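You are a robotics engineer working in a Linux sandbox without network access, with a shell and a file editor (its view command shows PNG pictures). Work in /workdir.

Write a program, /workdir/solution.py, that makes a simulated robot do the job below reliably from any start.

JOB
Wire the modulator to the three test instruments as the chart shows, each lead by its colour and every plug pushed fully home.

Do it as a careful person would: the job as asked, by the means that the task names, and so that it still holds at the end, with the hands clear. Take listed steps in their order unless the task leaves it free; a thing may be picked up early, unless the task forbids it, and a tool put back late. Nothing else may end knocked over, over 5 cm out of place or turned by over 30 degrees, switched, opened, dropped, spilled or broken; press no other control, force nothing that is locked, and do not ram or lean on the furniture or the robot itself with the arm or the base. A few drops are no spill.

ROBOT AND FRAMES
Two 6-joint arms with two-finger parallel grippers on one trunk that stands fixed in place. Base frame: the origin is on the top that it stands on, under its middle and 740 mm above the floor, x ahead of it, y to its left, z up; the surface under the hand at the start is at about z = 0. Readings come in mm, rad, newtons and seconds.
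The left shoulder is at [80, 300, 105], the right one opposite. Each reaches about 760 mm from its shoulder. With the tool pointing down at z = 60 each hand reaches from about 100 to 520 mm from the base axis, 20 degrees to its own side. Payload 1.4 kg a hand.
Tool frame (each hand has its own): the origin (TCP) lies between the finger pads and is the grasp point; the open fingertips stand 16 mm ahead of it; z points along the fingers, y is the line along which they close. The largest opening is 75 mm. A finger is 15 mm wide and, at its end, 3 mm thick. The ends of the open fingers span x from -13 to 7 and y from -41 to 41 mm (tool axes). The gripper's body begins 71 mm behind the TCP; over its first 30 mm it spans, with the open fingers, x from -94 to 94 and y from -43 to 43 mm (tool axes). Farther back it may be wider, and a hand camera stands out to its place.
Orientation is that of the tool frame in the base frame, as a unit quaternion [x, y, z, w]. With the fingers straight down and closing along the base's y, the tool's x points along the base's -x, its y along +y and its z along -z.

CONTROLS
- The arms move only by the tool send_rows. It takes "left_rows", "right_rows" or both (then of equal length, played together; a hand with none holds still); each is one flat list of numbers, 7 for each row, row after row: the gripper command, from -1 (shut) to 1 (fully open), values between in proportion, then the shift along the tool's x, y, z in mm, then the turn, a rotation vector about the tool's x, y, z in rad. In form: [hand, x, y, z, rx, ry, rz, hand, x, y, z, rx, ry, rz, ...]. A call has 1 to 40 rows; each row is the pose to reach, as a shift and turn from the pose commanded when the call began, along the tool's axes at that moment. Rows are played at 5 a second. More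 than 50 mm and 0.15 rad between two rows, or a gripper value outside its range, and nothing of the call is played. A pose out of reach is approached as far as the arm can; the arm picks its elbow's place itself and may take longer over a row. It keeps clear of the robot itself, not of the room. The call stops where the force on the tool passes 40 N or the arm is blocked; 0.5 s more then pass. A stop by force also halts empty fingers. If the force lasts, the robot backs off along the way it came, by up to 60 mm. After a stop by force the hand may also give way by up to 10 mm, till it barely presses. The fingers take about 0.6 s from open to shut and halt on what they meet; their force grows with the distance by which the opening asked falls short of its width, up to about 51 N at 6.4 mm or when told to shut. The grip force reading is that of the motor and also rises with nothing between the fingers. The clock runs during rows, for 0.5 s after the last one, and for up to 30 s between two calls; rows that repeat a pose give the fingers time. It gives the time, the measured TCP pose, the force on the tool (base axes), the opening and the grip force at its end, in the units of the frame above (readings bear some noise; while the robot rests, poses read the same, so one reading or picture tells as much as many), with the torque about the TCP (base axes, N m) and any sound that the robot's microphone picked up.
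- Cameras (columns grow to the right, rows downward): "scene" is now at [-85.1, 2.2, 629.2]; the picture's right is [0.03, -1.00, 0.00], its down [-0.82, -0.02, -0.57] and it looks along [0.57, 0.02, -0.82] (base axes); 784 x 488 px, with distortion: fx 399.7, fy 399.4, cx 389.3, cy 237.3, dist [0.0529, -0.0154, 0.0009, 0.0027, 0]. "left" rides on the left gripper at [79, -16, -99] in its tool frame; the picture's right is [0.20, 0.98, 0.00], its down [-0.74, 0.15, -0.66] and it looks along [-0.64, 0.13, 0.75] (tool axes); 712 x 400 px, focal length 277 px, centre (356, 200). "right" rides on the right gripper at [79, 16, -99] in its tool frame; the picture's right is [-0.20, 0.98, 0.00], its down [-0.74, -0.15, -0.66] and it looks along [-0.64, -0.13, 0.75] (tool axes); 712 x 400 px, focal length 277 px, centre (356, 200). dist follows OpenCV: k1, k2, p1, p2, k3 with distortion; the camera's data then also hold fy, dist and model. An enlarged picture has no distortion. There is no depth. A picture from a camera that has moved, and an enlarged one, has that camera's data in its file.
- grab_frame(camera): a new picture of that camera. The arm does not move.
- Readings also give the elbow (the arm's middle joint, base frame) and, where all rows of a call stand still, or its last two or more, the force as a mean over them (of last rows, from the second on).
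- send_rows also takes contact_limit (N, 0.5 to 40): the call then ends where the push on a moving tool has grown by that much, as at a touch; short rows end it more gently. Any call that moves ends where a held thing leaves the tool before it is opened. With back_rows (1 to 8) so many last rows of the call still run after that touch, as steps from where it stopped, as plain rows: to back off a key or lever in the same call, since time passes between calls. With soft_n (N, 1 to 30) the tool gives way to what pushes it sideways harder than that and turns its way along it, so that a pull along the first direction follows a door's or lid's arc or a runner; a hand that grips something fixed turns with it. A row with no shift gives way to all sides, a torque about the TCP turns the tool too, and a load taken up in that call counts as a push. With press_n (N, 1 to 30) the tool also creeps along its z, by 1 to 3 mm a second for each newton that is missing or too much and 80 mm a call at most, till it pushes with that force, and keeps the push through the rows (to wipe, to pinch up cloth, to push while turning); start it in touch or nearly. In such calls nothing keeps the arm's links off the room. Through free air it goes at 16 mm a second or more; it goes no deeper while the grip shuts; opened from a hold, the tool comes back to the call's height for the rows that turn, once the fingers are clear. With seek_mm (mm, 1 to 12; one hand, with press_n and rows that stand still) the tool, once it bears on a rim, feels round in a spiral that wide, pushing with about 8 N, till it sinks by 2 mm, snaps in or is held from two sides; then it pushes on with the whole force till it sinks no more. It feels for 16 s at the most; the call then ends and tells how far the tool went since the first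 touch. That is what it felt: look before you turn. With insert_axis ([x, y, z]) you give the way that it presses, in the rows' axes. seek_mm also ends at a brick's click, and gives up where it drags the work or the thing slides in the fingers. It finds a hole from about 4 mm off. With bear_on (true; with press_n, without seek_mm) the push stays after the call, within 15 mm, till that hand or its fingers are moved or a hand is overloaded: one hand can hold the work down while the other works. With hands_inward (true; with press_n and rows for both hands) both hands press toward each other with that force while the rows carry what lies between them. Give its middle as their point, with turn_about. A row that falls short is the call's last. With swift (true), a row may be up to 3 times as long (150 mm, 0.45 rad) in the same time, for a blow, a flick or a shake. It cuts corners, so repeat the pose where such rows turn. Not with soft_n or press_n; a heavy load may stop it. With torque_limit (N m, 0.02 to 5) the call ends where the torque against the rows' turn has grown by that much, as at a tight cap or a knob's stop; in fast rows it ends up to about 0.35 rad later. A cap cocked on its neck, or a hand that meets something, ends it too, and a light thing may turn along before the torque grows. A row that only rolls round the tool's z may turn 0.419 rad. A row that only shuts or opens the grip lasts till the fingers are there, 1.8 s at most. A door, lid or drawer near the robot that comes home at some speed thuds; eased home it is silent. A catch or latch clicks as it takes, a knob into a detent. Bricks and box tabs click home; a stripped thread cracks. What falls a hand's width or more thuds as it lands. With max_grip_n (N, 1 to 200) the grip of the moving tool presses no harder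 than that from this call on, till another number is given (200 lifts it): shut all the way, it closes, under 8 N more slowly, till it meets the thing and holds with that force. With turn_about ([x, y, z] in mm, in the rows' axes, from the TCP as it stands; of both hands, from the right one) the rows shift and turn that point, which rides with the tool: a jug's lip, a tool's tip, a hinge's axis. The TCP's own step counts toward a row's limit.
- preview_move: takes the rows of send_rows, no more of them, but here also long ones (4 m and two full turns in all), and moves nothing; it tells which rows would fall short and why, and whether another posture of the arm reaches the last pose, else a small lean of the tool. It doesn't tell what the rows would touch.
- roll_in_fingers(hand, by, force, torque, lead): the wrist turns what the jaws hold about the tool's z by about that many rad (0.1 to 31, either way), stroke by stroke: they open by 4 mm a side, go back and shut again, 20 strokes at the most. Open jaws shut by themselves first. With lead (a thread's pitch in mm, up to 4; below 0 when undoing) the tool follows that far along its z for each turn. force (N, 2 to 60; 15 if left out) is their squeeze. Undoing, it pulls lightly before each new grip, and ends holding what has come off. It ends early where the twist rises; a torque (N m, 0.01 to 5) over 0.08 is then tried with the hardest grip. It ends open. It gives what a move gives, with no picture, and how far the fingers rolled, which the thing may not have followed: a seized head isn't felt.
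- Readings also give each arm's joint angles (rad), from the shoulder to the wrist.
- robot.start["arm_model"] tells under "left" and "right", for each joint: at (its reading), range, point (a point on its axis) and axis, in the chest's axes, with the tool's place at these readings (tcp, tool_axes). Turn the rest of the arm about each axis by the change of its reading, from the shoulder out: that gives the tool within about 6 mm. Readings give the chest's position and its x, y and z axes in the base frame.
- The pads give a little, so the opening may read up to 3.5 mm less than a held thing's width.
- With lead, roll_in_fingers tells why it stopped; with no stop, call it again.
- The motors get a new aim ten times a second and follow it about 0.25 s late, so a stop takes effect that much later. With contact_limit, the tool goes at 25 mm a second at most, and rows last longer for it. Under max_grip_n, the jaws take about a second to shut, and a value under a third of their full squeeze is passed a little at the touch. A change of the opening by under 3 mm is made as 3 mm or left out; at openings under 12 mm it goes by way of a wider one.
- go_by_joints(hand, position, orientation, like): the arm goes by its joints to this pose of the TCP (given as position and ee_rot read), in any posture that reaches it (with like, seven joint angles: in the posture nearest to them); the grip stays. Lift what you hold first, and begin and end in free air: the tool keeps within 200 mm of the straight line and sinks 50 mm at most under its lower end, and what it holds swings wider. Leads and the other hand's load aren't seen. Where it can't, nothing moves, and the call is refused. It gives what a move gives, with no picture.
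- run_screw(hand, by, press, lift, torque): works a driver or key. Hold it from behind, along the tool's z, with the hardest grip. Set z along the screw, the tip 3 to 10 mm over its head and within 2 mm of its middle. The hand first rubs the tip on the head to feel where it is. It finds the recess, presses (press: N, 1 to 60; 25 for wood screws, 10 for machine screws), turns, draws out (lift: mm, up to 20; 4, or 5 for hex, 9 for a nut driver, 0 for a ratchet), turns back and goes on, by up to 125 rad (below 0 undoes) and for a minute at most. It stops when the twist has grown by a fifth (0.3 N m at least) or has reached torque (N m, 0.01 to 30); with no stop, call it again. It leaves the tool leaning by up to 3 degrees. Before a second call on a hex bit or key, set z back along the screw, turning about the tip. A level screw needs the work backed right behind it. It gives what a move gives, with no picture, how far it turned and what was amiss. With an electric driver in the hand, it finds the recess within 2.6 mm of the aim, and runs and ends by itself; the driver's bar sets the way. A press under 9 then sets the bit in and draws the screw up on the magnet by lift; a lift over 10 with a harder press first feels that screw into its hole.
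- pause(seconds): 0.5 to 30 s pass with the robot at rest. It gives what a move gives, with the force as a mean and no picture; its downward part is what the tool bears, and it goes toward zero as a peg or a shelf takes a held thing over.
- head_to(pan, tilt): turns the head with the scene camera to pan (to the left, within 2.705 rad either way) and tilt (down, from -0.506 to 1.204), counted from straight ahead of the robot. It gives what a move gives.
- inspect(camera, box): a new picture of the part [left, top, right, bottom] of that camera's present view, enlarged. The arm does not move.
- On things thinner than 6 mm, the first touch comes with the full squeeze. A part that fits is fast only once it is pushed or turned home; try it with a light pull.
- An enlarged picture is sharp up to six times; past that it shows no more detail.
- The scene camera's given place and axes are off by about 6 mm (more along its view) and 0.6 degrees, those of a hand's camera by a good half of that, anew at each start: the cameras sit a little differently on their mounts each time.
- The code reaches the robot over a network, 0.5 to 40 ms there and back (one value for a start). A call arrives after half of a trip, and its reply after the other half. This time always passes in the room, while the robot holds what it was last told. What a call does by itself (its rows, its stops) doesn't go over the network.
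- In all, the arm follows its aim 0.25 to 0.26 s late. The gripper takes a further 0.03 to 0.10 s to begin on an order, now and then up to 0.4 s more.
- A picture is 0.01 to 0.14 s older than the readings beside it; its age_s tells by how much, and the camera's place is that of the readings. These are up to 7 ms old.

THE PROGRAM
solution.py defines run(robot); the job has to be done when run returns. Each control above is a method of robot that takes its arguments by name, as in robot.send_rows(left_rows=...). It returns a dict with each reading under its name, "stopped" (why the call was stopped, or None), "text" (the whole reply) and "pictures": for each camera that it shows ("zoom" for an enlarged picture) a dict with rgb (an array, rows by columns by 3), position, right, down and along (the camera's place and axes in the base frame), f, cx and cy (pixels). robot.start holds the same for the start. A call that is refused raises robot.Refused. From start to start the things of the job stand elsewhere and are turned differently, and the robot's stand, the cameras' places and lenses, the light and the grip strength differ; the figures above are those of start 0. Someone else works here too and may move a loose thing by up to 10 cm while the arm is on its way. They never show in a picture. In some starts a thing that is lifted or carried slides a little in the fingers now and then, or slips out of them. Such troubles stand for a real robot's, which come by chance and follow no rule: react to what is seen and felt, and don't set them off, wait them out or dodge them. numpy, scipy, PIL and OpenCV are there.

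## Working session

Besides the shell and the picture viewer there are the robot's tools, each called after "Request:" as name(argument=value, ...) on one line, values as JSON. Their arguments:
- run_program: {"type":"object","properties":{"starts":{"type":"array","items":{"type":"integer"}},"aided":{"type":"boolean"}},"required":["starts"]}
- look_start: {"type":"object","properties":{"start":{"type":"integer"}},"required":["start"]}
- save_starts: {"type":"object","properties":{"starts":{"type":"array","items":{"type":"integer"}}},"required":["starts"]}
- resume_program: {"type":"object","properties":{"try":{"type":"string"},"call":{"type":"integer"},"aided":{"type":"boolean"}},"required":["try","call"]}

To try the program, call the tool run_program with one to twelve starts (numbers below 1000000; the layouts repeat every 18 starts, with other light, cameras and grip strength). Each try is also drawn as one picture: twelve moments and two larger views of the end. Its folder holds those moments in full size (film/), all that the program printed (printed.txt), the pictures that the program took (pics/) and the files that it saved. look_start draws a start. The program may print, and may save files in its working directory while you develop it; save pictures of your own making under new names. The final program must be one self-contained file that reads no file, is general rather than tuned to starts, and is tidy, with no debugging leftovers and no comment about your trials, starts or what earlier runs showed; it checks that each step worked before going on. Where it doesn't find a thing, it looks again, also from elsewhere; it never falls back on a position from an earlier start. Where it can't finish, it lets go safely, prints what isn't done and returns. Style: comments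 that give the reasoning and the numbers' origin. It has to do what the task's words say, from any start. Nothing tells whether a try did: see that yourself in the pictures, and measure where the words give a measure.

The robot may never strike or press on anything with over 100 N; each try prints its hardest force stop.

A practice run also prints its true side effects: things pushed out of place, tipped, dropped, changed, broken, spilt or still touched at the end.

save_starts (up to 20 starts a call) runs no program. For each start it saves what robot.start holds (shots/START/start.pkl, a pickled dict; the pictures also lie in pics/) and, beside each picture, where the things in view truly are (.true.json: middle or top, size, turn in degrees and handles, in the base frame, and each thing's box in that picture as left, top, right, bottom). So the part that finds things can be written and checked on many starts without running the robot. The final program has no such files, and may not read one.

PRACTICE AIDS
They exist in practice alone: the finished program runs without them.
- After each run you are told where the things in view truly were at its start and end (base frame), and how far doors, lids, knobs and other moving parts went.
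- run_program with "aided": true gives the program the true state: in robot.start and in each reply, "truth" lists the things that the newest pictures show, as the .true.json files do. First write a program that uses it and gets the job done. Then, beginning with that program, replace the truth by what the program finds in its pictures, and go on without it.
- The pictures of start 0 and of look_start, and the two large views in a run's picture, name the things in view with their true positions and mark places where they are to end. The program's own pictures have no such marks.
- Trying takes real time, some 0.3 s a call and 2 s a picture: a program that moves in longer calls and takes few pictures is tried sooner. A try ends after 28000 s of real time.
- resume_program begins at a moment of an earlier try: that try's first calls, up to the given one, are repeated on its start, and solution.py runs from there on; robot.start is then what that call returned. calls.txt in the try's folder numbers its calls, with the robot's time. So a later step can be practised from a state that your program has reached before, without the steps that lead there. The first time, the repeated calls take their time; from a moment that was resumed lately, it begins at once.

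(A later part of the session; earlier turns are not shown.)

```bash
cd /workdir && cat src/d_arm.py src/e_insert.py
```

```text
# ---------------------------------------------------------------- the arms

JOINTS = [0, 1, 3, 4, 5, 6]     # the readings list seven joints, of which the third never moves
JOINT_STIFFNESS = np.array([260, 220, 220, 15.6, 13.6, 10])     # N m/rad, from pressing on a fixed thing
FULL_OPENING = 75.0
TRAVEL_HEIGHT = 130.0           # of the TCP: the tallest case, the fingertips ahead of it and a margin


class Setback(Exception):
    """A step did not work; the hand withdraws and the job is planned afresh."""


def attempt(move, goal):
    """A move to a place to look from. There are other such places, so a setback is only told."""
    try:
        move(goal)
    except Setback as setback:
        print(f"On the way to a look: {setback}")


class Chain:
    """An arm's kinematics, from the robot's own description."""

    def __init__(self, model, chest):
        self.at = np.array(model["at"])[JOINTS]
        self.low, self.high = np.array(model["range"])[JOINTS].T
        self.points = apply(chest, np.array(model["point"])[JOINTS])
        self.axes = unit(np.array(model["axis"])[JOINTS]) @ chest[:3, :3].T
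        self.tool = chest @ pose(model["tcp"], Rotation.from_matrix(np.array(model["tool_axes"]).T).as_matrix())

    def forward(self, q):
        """The tool's pose, and each joint's place and axis."""
        R, t, points, axes = np.eye(3), np.zeros(3), [], []
        for axis, point, angle in zip(self.axes, self.points, q - self.at):
            points.append(R @ point + t)
            axes.append(R @ axis)
            r = turn(axis * angle)
            R, t = R @ r, t + R @ (point - r @ point)
        return pose(t, R) @ self.tool, np.array(points), np.array(axes)

    def solve(self, T, q=None):
        """Joint angles for a pose, or None where it is out of reach."""
        q = self.at if q is None else q
        for _ in range(40):
            now, points, axes = self.forward(q)
            error = np.r_[(T[:3, 3] - now[:3, 3]) / 200, cv2.Rodrigues(T[:3, :3] @ now[:3, :3].T)[0].ravel()]
            if np.abs(error).max() < 1e-3:
                return q
            J = np.r_[np.cross(axes, now[:3, 3] - points).T / 200, axes.T]
            step = J.T @ np.linalg.solve(J @ J.T + 1e-3 * np.eye(6), error)
            q = np.clip(q + step / max(1, np.abs(step).max() / 0.3), self.low, self.high)
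        return None

    def slack(self, q):
        """How far the joints are from their stops."""
        return -1.0 if q is None else min((q - self.low).min(), (self.high - q).min())

    def wound_up(self, q, force, point):
        """The angles to command so that the soft joints stay at q and press with this force at this point."""
        _, points, axes = self.forward(q)
        return q + np.cross(axes, point - points) @ force / 1000 / JOINT_STIFFNESS


def hand_points(opening):
    """Points on the fingers (measured from pictures), the gripper's body (as given) and the wrist; tool frame."""
    plate = [(x, z) for z in np.arange(FINGER_END, -55, -8)
             for x in np.linspace(FINGER_REAR, np.interp(z, (-50, -31, 16), (-94, -53, -7)), 6)]
    fingers = [(x, side * (opening / 2 + finger_thickness(z)), z) for x, z in plate for side in (1, -1)]
    return np.r_[fingers, grid(np.linspace(-94, 94, 9), (-43, 0, 43), (-71, -101)), grid((-90, 5), (-50, 50), (-170, -280))]


class Hand:
    """One arm with its camera. Poses given to it and told by it are true ones, unless called read."""

    def __init__(self, robot, name, readings):
        self.robot, self.name, self.readings = robot, name, readings
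        self.side = 1 if name == "left" else -1
        self.other = None
        start = robot.start
        chest = pose(start["chest position"], Rotation.from_matrix(np.array(start["chest axes"]).T).as_matrix())
        self.chain = Chain(start["arm_model"][name], chest)
        self.lens = View(start["pictures"][name])
        self.mount = inv(self.read()) @ self.lens.T
        self.command = self.read()
        self.opening = FULL_OPENING
        self.limits = {}                    # for send_rows
        self.snaps = 0
        self.sightings = []
        self.offsets = np.zeros(9)          # six joints' zero errors and a shift of the whole arm
        self.rest = np.zeros(3), np.eye(4)  # where it was last sighted, and what the offsets left unexplained there

    # ------------------------------------------------------------ where it is

    def reading(self, key):
        return np.array(self.readings[f"{self.name}_{key}"], float)

    def read(self):
        return pose(self.reading("position"), Rotation.from_quat(self.reading("ee_rot")).as_matrix())

    def joints(self):
        return self.reading("joint angles")[JOINTS]

    def error(self, q):
        """The true tool pose in the frame of the read one, at these read angles."""
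        read = self.chain.forward(q)[0]
        true = shifted(self.chain.forward(q + self.offsets[:6])[0], self.offsets[6:])
        place, rest = self.rest
        return inv(read) @ true @ between(np.eye(4), rest, np.exp(-np.sum((read[:3, 3] - place) ** 2) / 150 ** 2))

    def tool(self):
        return self.read() @ self.error(self.joints())

    def as_read(self, T):
        """What the readings will say when the tool is truly at T."""
        q = self.chain.solve(T)
        return T @ inv(self.error(self.joints() if q is None else q - self.offsets[:6]))

    def slack(self, *poses):
        """How far the joints keep from their stops at these poses; -1 if one is out of reach."""
        q, least = None, np.inf
        for T in poses:
            q = self.chain.solve(shifted(T, -self.offsets[6:]), q)
            if q is None:
                return -1.0
            least = min(least, self.chain.slack(q - self.offsets[:6]))
        return least

    def sighted(self, true):
        """Learn from a true pose that the camera found: joint errors for everywhere, the rest for near here."""
        q, here = self.joints(), self.chain.forward(self.joints())[0][:3, 3]
        self.rest = here, np.eye(4)
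        if all(np.linalg.norm(here - place) > 30 for place, _, _ in self.sightings[-1:]):
            now, (_, points, axes) = self.tool(), self.chain.forward(q + self.offsets[:6])
            # Least squares, with sightings good to 2 mm and 0.01 rad and errors of some 0.02 rad and 8 mm.
            A = np.block([[np.cross(axes, now[:3, 3] - points).T / 2, np.eye(3) / 2], [axes.T / 0.01, np.zeros((3, 3))]])
            miss = np.r_[(true[:3, 3] - now[:3, 3]) / 2, rotvec(true[:3, :3] @ now[:3, :3].T) / 0.01]
            self.sightings.append((here, A.T @ A, A.T @ (miss + A @ self.offsets)))
            _, normal, right = (sum(part) for part in zip(*self.sightings))
            self.offsets = np.linalg.solve(normal + np.diag([0.02 ** -2] * 6 + [8 ** -2] * 3), right)
        self.rest = here, inv(self.tool()) @ true

    def spheres(self, camera):
        """Middles and radii of balls that cover the arm, with or without its camera."""
        T, points = self.tool(), hand_points(self.opening)[:162:3]
        base, shoulder, elbow, wrist = self.chain.forward(self.joints() + self.offsets[:6])[1][:4] + self.offsets[6:]
        line = [base * (1, 1, 0), shoulder, elbow, wrist, apply(T, (-40, 0, -100))]
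        return ([(p, 52) for a, b in zip(line, line[1:]) for p in np.linspace(a, b, 6)]
                + [(p, 10 if z > -20 else 22) for p, z in zip(apply(T, points), points[:, 2])]
                + [(p, 36) for p in apply(T, np.linspace((0, 0, -110), self.mount[:3, 3] + (10, 0, -10), 4))] * camera)

    # ------------------------------------------------------------ moving

    def rows(self, poses):
        steps = [inv(self.command) @ T for T in poses]
        grip = 2 * self.opening / FULL_OPENING - 1
        return {f"{self.name}_rows": [float(v) for D in steps for v in (grip, *D[:3, 3], *rotvec(D[:3, :3]))]}

    def send(self, poses):
        """Play read poses as rows."""
        for first in range(0, len(poses), 40):
            part = poses[first:first + 40]
            try:
                reply = self.robot.send_rows(**self.rows(part), **self.limits)
            except self.robot.Refused as refusal:
                raise Setback(f"move refused: {refusal}")
            self.readings.update(reply)
            self.snaps += "snap" in reply["text"]
            self.command = part[-1]
            # A row that falls short ends the call too, but is told in the text alone.
            if reply["stopped"] or "out of reach" in reply["text"]:
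                # The robot then commands the measured pose, after a stop that of both hands.
                self.readings.update(self.robot.pause(seconds=0.5))
                for hand in (self, self.other) if reply["stopped"] else (self,):
                    hand.command = hand.read()
                raise Setback(reply["stopped"] or "out of reach")

    def follow(self, poses, step=30.0):
        """Go through read poses in straight lines, easing in and out."""
        poses = [self.command] + list(poses)
        lengths = [max(d / step, a / min(0.004 * step, 0.13), 1e-6) for d, a in map(gap, poses, poses[1:])]
        marks = np.r_[0, np.cumsum(lengths)]
        count = int(np.ceil(marks[-1] + min(1.5, marks[-1] / 2)))
        speed = np.minimum(1, (0.5 + np.minimum(np.arange(count), np.arange(count)[::-1])) / 1.5)
        rows = []
        for s in np.cumsum(speed) / speed.sum() * marks[-1]:
            k = min(np.searchsorted(marks, s, "right"), len(lengths)) - 1
            rows.append(between(poses[k], poses[k + 1], (s - marks[k]) / lengths[k]))
        self.send(rows + [poses[-1]])

    def go(self, *poses, step=30.0):
        self.follow([self.as_read(T) for T in poses], step)

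    def route(self, start, goal, height=TRAVEL_HEIGHT):
        """Up to this height, across, and down. Across goes by the joints, so that it stays in reach."""
        ends = []
        for T in (start, goal):
            # At the end of its reach the arm has to draw in to rise; near a joint's stop it may rise only in part.
            up, inward = np.array([0, 0, max(0, height - T[2, 3])]), unit((self.chain.points[0] - T[:3, 3]) * (1, 1, 0))
            raised = (shifted(T, d) for d in [up + far * inward for far in (0, 30, 60)] + [up * part for part in (0.75, 0.5, 0.25, 0)])
            ends.append(next((q for q in map(self.chain.solve, raised) if q is not None), self.joints()))
        across = [self.chain.forward(q)[0] for q in np.linspace(*ends, 13)]
        floors = np.linspace(min(across[0][2, 3], height), min(across[-1][2, 3], height), 13)
        return [shifted(T, (0, 0, max(0, floor - T[2, 3]))) for T, floor in zip(across, floors)] + [goal]

    def travel(self, goal, height=TRAVEL_HEIGHT, step=40.0):
        goal = self.as_read(goal)
        self.follow(self.route(self.command, goal, height), step)
        # Sag explains 22 mm. A hooked cord holds the soft arm back by more than that with hardly any force.
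        distance, angle = gap(self.read(), goal)
        if distance > 25 or angle > 0.12:
            raise Setback("the arm does not get to its place")

    def swing_to(self, goal):
        """Go by the joints to a pose high up. This does not build on the command reckoned so far, and so renews it."""
        self.follow([shifted(self.command, (0, 0, max(0, TRAVEL_HEIGHT - self.tool()[2, 3])))])
        goal = self.as_read(goal)
        like = np.insert(self.chain.solve(goal), 2, 0)
        self.readings.update(self.robot.go_by_joints(hand=self.name, position=goal[:3, 3].tolist(), like=like.tolist(),
                                                     orientation=Rotation.from_matrix(goal[:3, :3]).as_quat().tolist()))
        self.command = self.read() if self.readings["stopped"] else goal

    def reaches(self, *poses):
        """Whether the arm can travel to the first pose and go on to the others without meeting the robot."""
        poses = [self.as_read(T) for T in poses]
        try:
            reply = self.robot.preview_move(**self.rows(self.route(self.command, poses[0]) + poses[1:]))
        except self.robot.Refused:
            return False
        return "short" not in reply["text"]

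    def nudge(self, T, gain=1.0, extra=np.eye(4)):
        """Add what is missing to the command, so that sag and friction are made up for."""
        now = self.tool()
        self.follow([self.command @ inv(now) @ between(now, T, gain) @ extra], step=15)

    def touch_down(self, T):
        """Lower the fingers over T until they rest on the mat: the soft arm then no longer follows."""
        behind, force = 0.0, self.reading("contact_force")[2]
        for _ in range(8):
            z = self.tool()[2, 3]
            self.nudge(pose((*T[:2, 3], z - 3), T[:3, :3]))
            behind = max(0.0, behind + 2.5 - (z - self.tool()[2, 3]))
            push = self.reading("contact_force")[2] - force
            if behind > 3.5 or push > 12:
                # Shutting fingers add up to 20 N, so the push is eased first; it grows by about 4 N a millimetre.
                self.follow([shifted(self.command, (0, 0, max(0, push - 10) / 4))])
                return

    def wind_up(self, force, point):
        """The change of command that presses with this much more force at a point."""
        q = self.joints()
        return inv(self.chain.forward(q)[0]) @ self.chain.forward(self.chain.wound_up(q, force, point))[0]

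    def grip(self, opening):
        self.opening = opening
        try:
            self.send([self.command] * 4)
        except Setback:
            # A stop halts the fingers too, and takes the strain off them.
            self.send([self.command] * 4)

    def look(self, at=None, radius=30.0):
        """A picture; with at, one enlarged to this radius round that point."""
        camera = self.tool() @ self.mount
        if at is None:
            picture = self.robot.grab_frame(camera=self.name)["pictures"][self.name]
        else:
            Q = apply(inv(camera), at)
            half = radius * self.lens.f[0] / max(Q[2], 30)
            box = self.lens.box_round(self.lens.pixels(Q) + [[-half], [half]])
            picture = self.robot.inspect(camera=self.name, box=box)["pictures"]["zoom"]
        view = View(picture)
        view.T = camera
        return view


# ---------------------------------------------------------------- one plug into one socket

MAX_PUSH = 31.0         # N: the firmest plugs need 30, and one more step stays under the robot's stop at 40
SEATING_PUSH = 16.0     # after the snap the plug slides under 12 N; the rest allows for the joints' friction
FORCE_STEP = 4.0


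class Insertion:
    """One try. S is the socket's pose, held the plug's in the tool frame, and sight finds the tool's true pose."""

    def __init__(self, hand, S, held, pin, sight):
        self.hand, self.S, self.pin, self.sight = hand, S, pin, sight
        self.tip = held @ pose((pin, 0, 0))
        self.sag = inv(hand.tool()) @ hand.command

    def place(self):
        """The pin's tip in the socket's frame."""
        return (inv(self.S) @ self.hand.tool() @ self.tip)[:3, 3]

    def aim(self, depth, y=0.0, z=0.0):
        return self.S @ pose((depth, y, z)) @ inv(self.tip)

    def steer(self, depth, gain):
        self.hand.nudge(self.aim(depth), gain)
        self.sight(self.hand)
        return self.place()

    def enter(self):
        """Bring the pin to the hole and on until it bears, steering by the camera."""
        self.sight(self.hand)
        for depth in (-9, -6, -5, -5, -5):
            now = self.steer(depth, 0.85)
            if depth > -7 and np.hypot(*now[1:]) < 0.8:
                break
        self.sag = inv(self.hand.tool()) @ self.hand.command
        # The arm is so soft that a command 5 mm beyond a touch presses with only 2 or 3 N.
        behind, retreats = 0.0, 0
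        for _ in range(22):
            # The joints slip in jerks. The hole's mouth centres a pin to 0.5 mm; one that bears farther out is on the rim.
            if now[0] < 2 and retreats < 5 and np.hypot(*now[1:]) > (0.9 if behind > 2 else 1.8):
                now, behind, retreats = self.steer(min(now[0], -3) - behind, 0.85), 0.0, retreats + 1
            elif behind > 4.5:
                break
            else:
                before, now = now, self.steer(now[0] + 4, 0.75)
                behind = max(0.0, behind + 3 - (now[0] - before[0]))

    def push(self, force=MAX_PUSH):
        """Push straight, harder step by step; returns whether the plug snapped home."""
        hand, along = self.hand, self.S[:3, 0]
        snaps, line = hand.snaps, self.place()
        before = line[0]
        for _ in range(14):
            now = self.place()
            # A pin beside the hole skids over the front; one that has gone on is held by the hole.
            skids = np.hypot(*(now - line)[1:]) > (4.5 if now[0] - line[0] < 4 else 9)
            if hand.snaps > snaps or skids or -hand.reading("contact_force") @ along > force:
                break
            try:
                hand.nudge(self.aim(2 * now[0] - before, *line[1:]), 0.7, hand.wind_up(FORCE_STEP * along, self.S[:3, 3]))
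            except Setback:
                break
            before = now[0]
        return hand.snaps > snaps

    def relax(self, depth):
        """Take the strain out of the arm, which would otherwise jump when the fingers open."""
        self.hand.follow([self.aim(depth) @ self.sag], step=12)

    def seat(self):
        """The snap comes up to 2 mm before the plug is fully home."""
        self.push(SEATING_PUSH)
        self.relax(self.pin)

    def comes_away(self):
        """Try the plug with a light pull."""
        start = self.place()[0]
        for _ in range(3):
            self.hand.nudge(self.aim(start - 4), 0.7, self.hand.wind_up(-0.75 * FORCE_STEP * self.S[:3, 0], self.S[:3, 3]))
            if self.place()[0] < start - 6:
                return True
        return False

    def drive_home(self):
        """Whether the plug is home. If it is not, the pin is clear of the front again."""
        for _ in range(3):
            if self.push():
                break
            depth = np.clip(self.place()[0] - 4, 0, self.pin)   # the hand gives by about 4 mm under the push
            self.relax(depth)
            if self.comes_away():
                self.relax(-18)
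                return False
            # No snap, yet the socket holds it: it is pushed again, and what three full pushes don't move is home.
            self.relax(depth)
        self.seat()
        return True
```

```bash
cd /workdir && cat src/e_survey.py; cat src/z_run.py; cat src/x_res.py; cat src/x_devtools.py
```

```text
# ---------------------------------------------------------------- colours and the chart

COLOURS = tuple(PIN_LENGTH)


def ramp(value, low, high):
    return np.clip((value - low) / (high - low), 0, 1)


def colour_shares(difference):
    """How much each pixel is of each lead's colour, from its log RGB less that of the green mat.

    Against the mat, (green, red less green, blue less green) measures about (0.5, 0.35, -1) on yellow,
    (0.55, 0.2, 0.1) on white, (-0.6, 1.1, 0) on red and (-0.6, 0.2, 0.1) on black. Shade changes the first alone,
    and glare takes up to half off the others. Overexposed, yellow fades to (0.15, 0.2, -0.05) and white to (0.1, 0.2, 0.1).
    """
    red, green, blue = np.moveaxis(difference, -1, 0)
    reddish = ramp(red - green, 0.42, 0.62)
    faded = ramp(green - blue, -0.03, 0.05) * ramp(red - green, 0.04, 0.1) * ramp(red, 0.1, 0.2)
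    yellow = np.maximum(ramp(green - blue, 0.17, 0.4), faded) * (1 - reddish)
    neutral = ramp(red + blue - 2 * green, 0.05, 0.15) * (1 - yellow - reddish)
    # A black plug's flanks mirror the mat, but are darker than any shadow on it.
    black = np.maximum(neutral * ramp(-green, 0.03, 0.25), ramp(-difference.max(-1), 0.5, 0.8))
    return {"yellow": yellow, "white": neutral * ramp(red + blue, 0.16, 0.44), "red": reddish, "black": black}


def against_mat(view):
    """A close picture's log RGB less the mat's, which makes up the greenest third of it."""
    image = np.log(blur(view.rgb, 1.5) + 10)
    pixels = image[::6, ::6].reshape(-1, 3)
    greenness = pixels[:, 1] - pixels[:, [0, 2]].max(1)
    return image - np.median(pixels[greenness >= np.quantile(greenness, 0.67)], 0)


def has_colour(view, C, colour):
    """Whether a plug at pose C in a hand's camera is of this colour; it may lie in the hand's shadow."""
    inside = pixels_at(against_mat(view), view.pixels(apply(C, grid(range(-26, -1, 4), (-4, 0, 4), (-4, 0, 4)))))
    return max(colour_shares(inside + shade)[colour].mean() for shade in (0, 0.28)) > 0.35


def chart_plane(y, z):
    """Points of the row frame on the card that leans behind the instruments; a rough plane will do."""
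    return np.stack([200 + 0.4 * (z - 133), y, z], -1)


def read_chart(view, row):
    """Each colour's two sockets, or None. The chart draws the ten sockets as grey discs, in their true order."""
    y, z = np.meshgrid(np.arange(300, -300, -0.5), np.arange(260, 60, -0.5))
    image = np.log(blur(view.sample(view.rgb, apply(row, chart_plane(y, z))), 1.0) + 10)
    grey = image.mean(2)
    # A disc is 13 mm wide and evenly grey, with lighter paper all round but for a line below it.
    core = cv2.getStructuringElement(cv2.MORPH_ELLIPSE, (15, 15))
    lightest, darkest = cv2.dilate(grey, core), cv2.erode(grey, core)
    around = np.min([np.roll(grey, (round(19 * np.sin(a)), round(19 * np.cos(a))), (0, 1))
                     for a in np.radians(range(-30, 211, 20))], 0)
    score = blur(around - 2 * lightest + darkest, 1.5)
    v, u = np.nonzero((score == cv2.dilate(score, np.ones((21, 21)))) & (score > 0.04))
    lines = [np.abs(v - v0 - slope * (u - u0)) < 6 for u0, v0 in zip(u, v) for slope in np.arange(-0.1, 0.1, 0.005)]
    on_line = max(lines, key=np.sum, default=[])
    if np.sum(on_line) != len(SOCKET_Y):
        return None
    wiring = {colour: () for colour in COLOURS}
    for k, (u0, v0) in enumerate(sorted(zip(u[on_line], v[on_line]))):
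        across = image[v0 + 18:v0 + 26, u0 - 18:u0 + 19].mean(0)
        across = across - (across[0] + across[-1]) / 2
        red, green, blue = across[16:21].mean(0)
        # The white line is hardly lighter than the paper, but it has a dark border as all lines do.
        if np.ptp(across[:, 1]) > 0.15:
            wiring["yellow" if green - blue > 0.4 else "red" if red - green > 0.4 else "black" if green < -0.6 else "white"] += (k,)
    return wiring if all(len(sockets) == 2 for sockets in wiring.values()) else None


# ---------------------------------------------------------------- the mat from above

AREA = np.array([(-420, -515), (-8, 430)])    # row frame: from the arms' bases to the fronts, and past both ends
# Places in a plug's frame by which it is known.
IN_BODY = grid(np.arange(-25, -2, 4.4), (0,), (-3, 3))
ON_RELIEF = grid((-32, -35, -38), (0,), (0,))
ON_CORD = grid((-42, -46, -50), (0,), (-2,))
ON_PIN = grid((5, 7, 9), (0,), (0,))
AHEAD = np.r_[grid((16, 20, 24), (-3, 3), (0,)), grid((3, 6), (-7, 7), (0,))]
FLANK = np.r_[grid(np.arange(-26, 0, 5), (10,), (0,)), grid((-38, -42), (8,), (0,))]
CORD_LENGTH = 400.0     # between the plugs' sleeves
STEP = 5.0


def on_mat(places, z):
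    """Points from places written as x + iy."""
    return np.stack([places.real, places.imag, np.full(places.shape, z)], -1)


def towed(chain, goals):
    """Where the joints of a chain on the mat end up when its first one is drawn straight to each of the goals."""
    chains = np.tile(chain, (len(goals), 1))
    for head in np.linspace(chain[0], goals, 16)[1:]:
        chains[:, 0] = head
        for k, length in enumerate(np.abs(np.diff(chain))):
            link = chains[:, k + 1] - chains[:, k]
            chains[:, k + 1] = chains[:, k] + link * np.minimum(1, length / (np.abs(link) + 1e-9))
    return chains


def relaid(shape, heads, tails):
    """A stretch of cord with its ends at other places. Being springy, it keeps its bends, less so as it is stretched."""
    bends = shape - np.linspace(shape[0], shape[-1], len(shape))
    return np.linspace(heads, tails, len(shape)) + bends[:, None] * np.conj((shape[-1] - shape[0]) / (tails - heads))


class Survey:
    """The mat at the plugs' height, 1 mm to a pixel, from pictures that were all taken from one place."""

    def __init__(self, row, views, spheres):
        """spheres: middles and radii that cover the robot, which hides what lies behind it."""
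        self.row, self.eye = row, apply(inv(row), views[0].T[:3, 3])
        x, y = np.meshgrid(*map(np.arange, *AREA), indexing="ij")
        P = apply(row, np.stack([x, y, np.full(x.shape, BODY_HALF)], -1))
        rgb, self.seen = np.zeros(P.shape, np.float32), np.zeros(x.shape, bool)
        for view in views:
            inside = view.inside(view.project(P), 2)
            rgb[inside] = view.sample(view.rgb, P)[inside]
            self.seen |= inside
        for x0, x1, y0, y1, _ in BESIDE:
            self.seen &= ~((x > x0) & (x < x1) & (y > y0) & (y < y1))
        rays = unit(P - views[0].T[:3, 3])
        for middle, radius in spheres:
            towards = middle - views[0].T[:3, 3]
            self.seen &= rays @ towards < np.sqrt(max(towards @ towards - radius ** 2, 0))
        image = np.log(blur(rgb, 0.8) + 10)
        image[~self.seen] = np.median(image[self.seen], 0) if self.seen.any() else 0
        # Light and shade vary over the mat, so each place is compared with the green round it.
        rough = image - cv2.resize(median_filter(image[8::16, 8::16], (11, 11, 1)), image.shape[1::-1])
        green = self.seen & (np.ptp(rough, axis=2) < 0.09)
        weight = cv2.erode(green.astype(np.float32), np.ones((7, 7))) * np.exp(3 * np.minimum(rough[..., 1], 0))
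        mat = (blur(image * weight[..., None], 14) + 1e-3 * (image - rough)) / (blur(weight, 14)[..., None] + 1e-3)
        self.shares = {colour: share * self.seen for colour, share in colour_shares(image - mat).items()}
        # Glare may bleach the top of a yellow plug (under 400 square mm) to white, but leaves it a yellow rim.
        _, labels, stats, _ = cv2.connectedComponentsWithStats((self.shares["yellow"] < 0.25).astype(np.uint8), connectivity=4)
        bleached = self.shares["white"] * ((labels == 0) | (stats[labels, cv2.CC_STAT_AREA] < 400))
        self.shares["yellow"] += bleached
        self.shares["white"] -= bleached
        # The rim of red on green looks black, and so do the steel plates under the arms.
        plates = (np.abs(P[..., 0] - 60) < 50) & (np.abs(np.abs(P[..., 1]) - 300) < 115)
        self.shares["black"] *= ~plates * (1 - ramp(cv2.dilate(self.shares["red"], np.ones((5, 5))), 0, 0.5))
        self.grey = cv2.dilate(self.shares["white"] + self.shares["black"], np.ones((3, 3)))
        # Full on a lead, and fading out over the 14 mm by which a drawn cord may land off its course.
        self.near = {colour: ramp(blur(share, 6), 0.02, 0.25) for colour, share in self.shares.items()}
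        # How far each place is from what is hidden, and from that or any lead.
        self.open, self.room = (cv2.distanceTransform(free.astype(np.uint8), cv2.DIST_L2, 3)
                                for free in (self.seen, self.seen & (sum(self.shares.values()) < 0.5)))

    def apparent(self, Q):
        """Where points of the row frame appear from the camera."""
        return self.eye[:2] + (Q[..., :2] - self.eye[:2]) * (self.eye[2] - BODY_HALF) / (self.eye[2] - Q[..., 2:])

    def at(self, image, Q):
        return map_coordinates(image, np.moveaxis(self.apparent(Q) - AREA[0], -1, 0), order=1, output=float)

    def under(self, image, P, points):
        return self.at(image, apply(inv(self.row) @ P, points))

    def likeness(self, share, middles, yaw):
        """How well a plug with this heading fits at each of these middles: about 1 for a clear one."""
        def mean(points, image=share):
            return self.at(image, middles[:, None] + apply(flat_pose(0, 0, 0, yaw) @ inv(MIDDLE), points)).mean(1)

        # Seen aslant, the body also covers some mat on either side of it.
        slant = (middles[0] - self.eye)[:2] @ (-np.sin(yaw), np.cos(yaw)) / self.eye[2]
        flank = FLANK + (0, 5 * abs(slant), 0)
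        body = np.min([mean(IN_BODY + (0, y, 0)) for y in (-4.5, 0, 4.5)], 0)
        cord = np.max([mean(ON_CORD + (0, y, 0)) for y in (-4, -2, 0, 2, 4)], 0)
        return (body - 0.7 * np.maximum(mean(flank), mean(flank * (1, -1, 1))) - 0.4 * mean(AHEAD)
                + 0.3 * (mean(ON_RELIEF) - 1) + 0.2 * (cord - 1) + 0.2 * (mean(ON_PIN, self.grey) - 1))

    def plugs(self, colour):
        """How clear each of this colour's plugs is and its pose, the clearest first."""
        share = self.shares[colour]
        thick = blur(share, 4)      # a cord reaches 0.5 in this, a body over 0.8; larger things stay full in a wider blur
        peaks = np.argwhere((thick == cv2.dilate(thick, np.ones((11, 11)))) & (thick > 0.55) & (blur(share, 9) < 0.95))
        found = []
        if colour == "black":       # a part of an arm may stand out of its cover
            share = np.maximum(share, ~self.seen)
        for peak in peaks:
            middles = grid(*(v + np.arange(-6, 7, 2) for v in peak + AREA[0]), (BODY_HALF,))
            yaws = np.radians(np.arange(0, 360, 7.5))
            scores = np.array([self.likeness(share, middles, yaw) for yaw in yaws])
            # Poses that fit nearly as well as the best are averaged.
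            weights = np.maximum(scores - scores.max() + 0.1, 0)
            middle = np.average(middles, 0, weights.sum(0))
            yaw = np.angle(weights.sum(1) @ np.exp(1j * yaws))
            found.append((scores.max(), self.row @ flat_pose(*middle, yaw) @ inv(MIDDLE)))
        plugs = []
        for score, P in sorted(found, key=lambda f: -f[0]):
            if score > 0.2 and all(gap(P @ MIDDLE, Q @ MIDDLE)[0] > 14 for _, Q in plugs):
                plugs.append((score, P))
        return plugs

    def others(self, colour):
        return sum(share for other, share in self.shares.items() if other != colour)

    def crowding(self, colour, P, x):
        """The share that other leads take up of the place for fingers at x along this plug."""
        return self.under(self.others(colour), P, grid(x + np.arange(-12, 13, 2), range(-16, 17, 2), (0,))).mean()

    def trace(self, colour, P):
        """Follow the cord from a plug at P, under other cords too: places (row frame, x + iy) STEP apart."""
        own = blur(self.shares[colour], 1.2)
        either = np.maximum(own, 0.4 * blur(sum(self.shares.values()), 1.2))
        start, behind = self.apparent(apply(inv(self.row) @ P, [(-40, 0, 0), (-41, 0, 0)])) @ (1, 1j)
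        places, way, blind = [start], behind - start, 0
        bends = np.radians(np.arange(-40, 41, 4))
        while len(places) < CORD_LENGTH / STEP and blind < 14:
            ways = way / abs(way) * np.exp(1j * bends)
            ahead = self.at(either, on_mat(places[-1] + ways[:, None] * np.arange(3, 16, 1.5), BODY_HALF))
            way = ways[np.argmax(ahead.mean(1) - 0.15 * bends ** 2)]
            places.append(places[-1] + STEP * way)
            blind = blind + 1 if self.at(own, on_mat(np.array(places[-1:]), BODY_HALF)) < 0.3 else 0
        return np.array(places[:len(places) - blind])

    def lying_over(self, colour, cord):
        """Where other leads lie over a traced cord or its plug: for each, the distances from the plug's sleeve."""
        if len(cord) < 5:
            return {}
        along = STEP * np.arange(-6, len(cord))
        cord = np.r_[cord[0] + (cord[0] - cord[1]) * np.arange(6, 0, -1), cord]
        offsets = np.arange(-2, 3)[:, None] + (-1.5j, 0, 1.5j)
        points = on_mat(cord[:, None, None] + np.gradient(cord)[:, None, None] / STEP * offsets, BODY_HALF)
        hidden = self.at(self.shares[colour], points).max(2) < 0.4
        over = {other: along[(hidden & (self.at(share, points[:, :, 1]) > 0.6)).any(1)] for other, share in self.shares.items()}
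        return {other: at for other, at in over.items() if len(at)}

    def twists(self, colour, cord, goals):
        """For each lead that lies over a cord: whether the cord's head, taken to each goal, would cross back over it."""
        # The cord swings about a place some way before the crossing, where the other lead holds it down.
        held = {other: cord[max(0, int(along[0] / STEP) - 12)] for other, along in self.lying_over(colour, cord).items()}
        return {other: self.at(self.near[other], on_mat(np.linspace(place, goals, 80), BODY_HALF)).max(0) for other, place in held.items()}


def run(robot):
    job = Job(robot)
    try:
        job.work()
    except (Setback, robot.Refused) as trouble:
        print(f"Stopping: {trouble}")
        job.let_go()
    job.report()

def wrap(owner,name,after=None,before=None):
    get=(lambda:owner[name]) if isinstance(owner,dict) else (lambda:getattr(owner,name))
    f=get()
    def g(*a,**k):
        if before: before(*a,**k)
        r=f(*a,**k)
        if after: after(r,*a,**k)
        return r
    if isinstance(owner,dict): owner[name]=g
    else: setattr(owner,name,g)
import time
D={}
def keep(tag,view,**kw):
    LOG.append(dict(tag=tag,png=cv2.imencode('.png',view.rgb.astype(np.uint8))[1],f=view.f,centre=view.centre,T=view.T,dist=view.dist,n=D['robot'].n,**kw))
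def tell(h,tag=''):
    extra=[l[:90] for l in h.readings['text'].split('\n') if not l.startswith(('left_','right_','chest','head','t:','left joints','right joints','stops so'))]
    I=D.get('ins')
    print('    ',tag,show(inv(I.S)@h.tool()@I.tip) if I else show(h.tool()),'F',h.reading('contact_force'),'#',D['robot'].n,*extra)
def a_fit(r,view,guesses,prior,sigma,reach,outline_at=None):
    keep('held' if outline_at else 'find',view,C=r[0][0],fits=r,prior=prior,share=r[0][1],name=D.get('colour'),mount=D['hand'].mount)
    print('  ','held' if outline_at else 'find',show(inv(prior)@r[0][0]),round(r[0][1],2),'#',D['robot'].n)
wrap(globals(),'fit_plug',a_fit)
wrap(globals(),'fit_mount',lambda r,v,m,w:(print('mount',r[0][:3,3],round(r[1],2)),keep('mount',v,mount=m)))
wrap(globals(),'read_chart',lambda r,v,row:(print('chart',r,show(row)),keep('chart',v,row=row)))
def b_make(s,move):
    D.update(hand=move.hand,colour=move.plug.colour,ins=None)
    print('== move'+'CORD'*move.by_cord+'TOW'*(move.draws and not move.by_cord),move.plug.colour,round(move.plug.clarity,2),move.hand.name,show(move.plug.pose@MIDDLE),'->',move.socket if move.spot is None else show(move.spot@MIDDLE)+' grasp '+show(move.grasp),'#',D['robot'].n,'t',s.readings['t'])
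    if len(s.failures)>=D['cap']: raise Setback('dev cap')
wrap(Job,'make',before=b_make)
wrap(Job,'pick',lambda r,s,move:print('   picked',show(inv(move.plug.pose@MIDDLE)@r@MIDDLE),move.hand.reading('grip_width'),move.hand.reading('contact_force')))
wrap(Job,'measure_held',lambda r,s,hand:print('   measured',*((show(GRASP@r),True) if r is not None else ('NONE',))))
wrap(Insertion,'drive_home',lambda r,s:(tell(s.hand,f'INSERTED {r}'),D.update(ins=None)))
wrap(Insertion,'__init__',lambda r,s,*a:D.update(ins=s))
wrap(Job,'sight',lambda r,s,hand:tell(hand,'sight' if r else 'SIGHT FAILED'))
wrap(Job,'prepare',lambda r,s:print('serves',{k:''.join(h.name[0] for h in v) for k,v in s.serves.items()},[np.r_[np.degrees(h.offsets[:6]),h.offsets[6:]] for h in s.hands],'t',s.readings['t']))
wrap(Insertion,'push',lambda r,s,*a:tell(s.hand,f'pushed {r}'))
wrap(Insertion,'comes_away',lambda r,s:tell(s.hand,f'comes away {r}'))
wrap(Hand,'wind_up',before=lambda h,*a:tell(h,'push') if D.get('ins') else None)
wrap(Hand,'touch_down',lambda r,h,T:tell(h,'touched'))
wrap(Hand,'grip',before=lambda h,o,*a:tell(h,'open') if o>0 else None)
def a_survey(r,s,row,views,spheres):
    for v in views: keep('tile',v,row=row,spheres=spheres,group=D['robot'].n,plugged=dict(D['job'].plugged),q=[h.joints() for h in D['job'].hands])
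wrap(Survey,'__init__',a_survey)
wrap(Job,'loose_plugs',lambda r,s,sv:print('loose',*[f"{p.colour[0]}{(p.pose@MIDDLE)[:2,3].round()}/{np.degrees(heading(p.pose)):.0f}/{p.clarity:.2f}" for p in r],'#',D['robot'].n))
wrap(Job,'best_move',lambda r,s,sv:print('  cpu',round(time.process_time()-D['t0'],1),'#',D['robot'].n),lambda s,sv:D.update(t0=time.process_time()))
def a_seat(r,view,row,k):
    D.setdefault('seats',[]).append(f"{k}:{r if r is None else round(r,1)}")
    if r is None or abs(r)>.8 or len(D['job'].plugged)==8: keep('seat',view,row=row,k=k,stage=str(D['job'].readings['t']),out=r)
wrap(globals(),'standing_out',a_seat)
wrap(Job,'check_seats',lambda r,s:print('seats',*D.pop('seats',[])))
def run(robot):
    import sys;out=sys.stdout;sys.stdout=open('out.txt','w',1)
    robot=D['robot']=Proxy(robot);job=D['job']=Job(robot);D['cap']=8
    try:
        try: job.work()
        except (Setback,robot.Refused) as e: print('Stopping',e);job.let_go()
        job.report()
    except Exception:
        import traceback;open('crash.txt','w').write(traceback.format_exc());print('CRASH')
    finally: print('END plugged',job.plugged,'t',job.readings['t']);dump();sys.stdout=out;print(len(job.plugged),len(job.failures))
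_run=run
def run(robot):
    class R:
        Refused=robot.Refused
        def __getattr__(s,n): return getattr(robot,n)
    r=R();r.start=dict(robot.start);pics={}
    for name in ('left','right'):
        x=robot.grab_frame(camera=name);r.start.update(x);pics[name]=x['pictures'][name]
    r.start['pictures']=pics
    if 'arm_model' not in r.start: r.start['arm_model']=MODEL
    wrap(Job,'prepare',lambda _,s:s.plugged.update({k:c for c,ks in s.wiring.items() for k in ks}))
    _run(r)
MODEL={'left': {'at': [0.00436, 0.43145, 0.0, 1.29469, 1.4118, 1.56696, 0.00925], 'range': [[-2.58309, 3.01942], [-1.53589, 2.05949], [0.0, 0.0], [0.03491, 3.05433], [-1.53589, 1.53589], [0.03491, 3.10669], [-2.05949, 2.05949]], 'point': [[60.0, 300.0, -40.9], [80.0, 299.9, 0.0], [80.0, 299.9, 0.0], [190.4, 299.4, 239.8], [441.7, 298.3, 261.2], [481.5, 298.2, 187.3], [442.1, 298.2, 151.9]], 'axis': [[0.0, 0.0, -1.0], [0.0043, 1.0, 0.0], [0.0, 0.0, 0.0], [0.0043, 1.0, 0.0], [0.0043, 1.0, 0.0], [1.0, -0.0043, 0.0035], [-0.0035, 0.0039, 1.0]], 'slides': [False, False, False, False, False, False, False], 'tcp': [398.6, 297.5, 20.7], 'tool_axes': [[-1.0, -0.0049, -0.0035], [-0.0049, 1.0, -0.0039], [0.0035, -0.0039, -1.0]]}, 'right': {'at': [0.00314, 0.43354, 0.0, 1.27147, 1.43082, 1.56626, 0.00908], 'range': [[-2.58309, 3.01942], [-1.53589, 2.05949], [0.0, 0.0], [0.03491, 3.05433], [-1.53589, 1.53589], [0.03491, 3.10669], [-2.05949, 2.05949]], 'point': [[60.0, -300.0, -40.9], [80.0, -299.9, 0.0], [80.0, -299.9, 0.0], [190.9, -299.6, 239.6], [441.7, -298.8, 266.3], [481.7, -298.7, 192.5], [442.4, -298.6, 157.0]], 'axis': [[0.0, 0.0, 1.0], [-0.0031, 1.0, 0.0], [0.0, 0.0, 0.0], [-0.0031, 1.0, 0.0], [-0.0031, 1.0, 0.0], [-1.0, -0.0031, -0.0058], [0.0058, 0.0046, -1.0]], 'slides': [False, False, False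, False, False, False, False], 'tcp': [399.1, -297.8, 25.7], 'tool_axes': [[-1.0, 0.006, -0.0058], [0.0059, 1.0, 0.0047], [0.0058, 0.0046, -1.0]]}}


import pickle
np.set_printoptions(suppress=True, precision=1, linewidth=200)
LOG = []
def things(r):
    t = r.get('truth', [])
    return t if isinstance(t, list) else t['things']
def keep(tag, view, **kw):
    LOG.append(dict(tag=tag, rgb=view.rgb.astype(np.uint8), f=view.f, centre=view.centre, T=view.T, dist=view.dist, **kw))
def dump():
    pickle.dump(LOG, open('log.pkl', 'wb'))
def show(T):
    return f"{T[:3,3]} {np.degrees(Rotation.from_matrix(T[:3,:3]).as_euler('xyz'))}"
class Proxy:
    def __init__(s, robot):
        s.r = robot; s.start = robot.start; s.Refused = robot.Refused; s.n = 0; s.f = open('replies.txt', 'w'); s.last = robot.start
    def __getattr__(s, name):
        def call(**kw):
            s.n += 1
            r = getattr(s.r, name)(**kw)
            short = {k: ((len(v) // 7, np.round(v[-7:], 2).tolist()) if k.endswith('_rows') and isinstance(v, list) else v) for k, v in kw.items()}
            side = 'right' if 'left_rows' in kw else 'left' if 'right_rows' in kw else 'xxxx'
            lines = [l for l in r['text'].split('\n') if not l.startswith(('chest', 'head', side, 'left joints', 'right joints')) and 'elbow:' not in l]
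            s.f.write(f"#{s.n} {name} {short} :: {' | '.join(lines)}\n"); s.f.flush(); s.last = r
            return r
        return call
```

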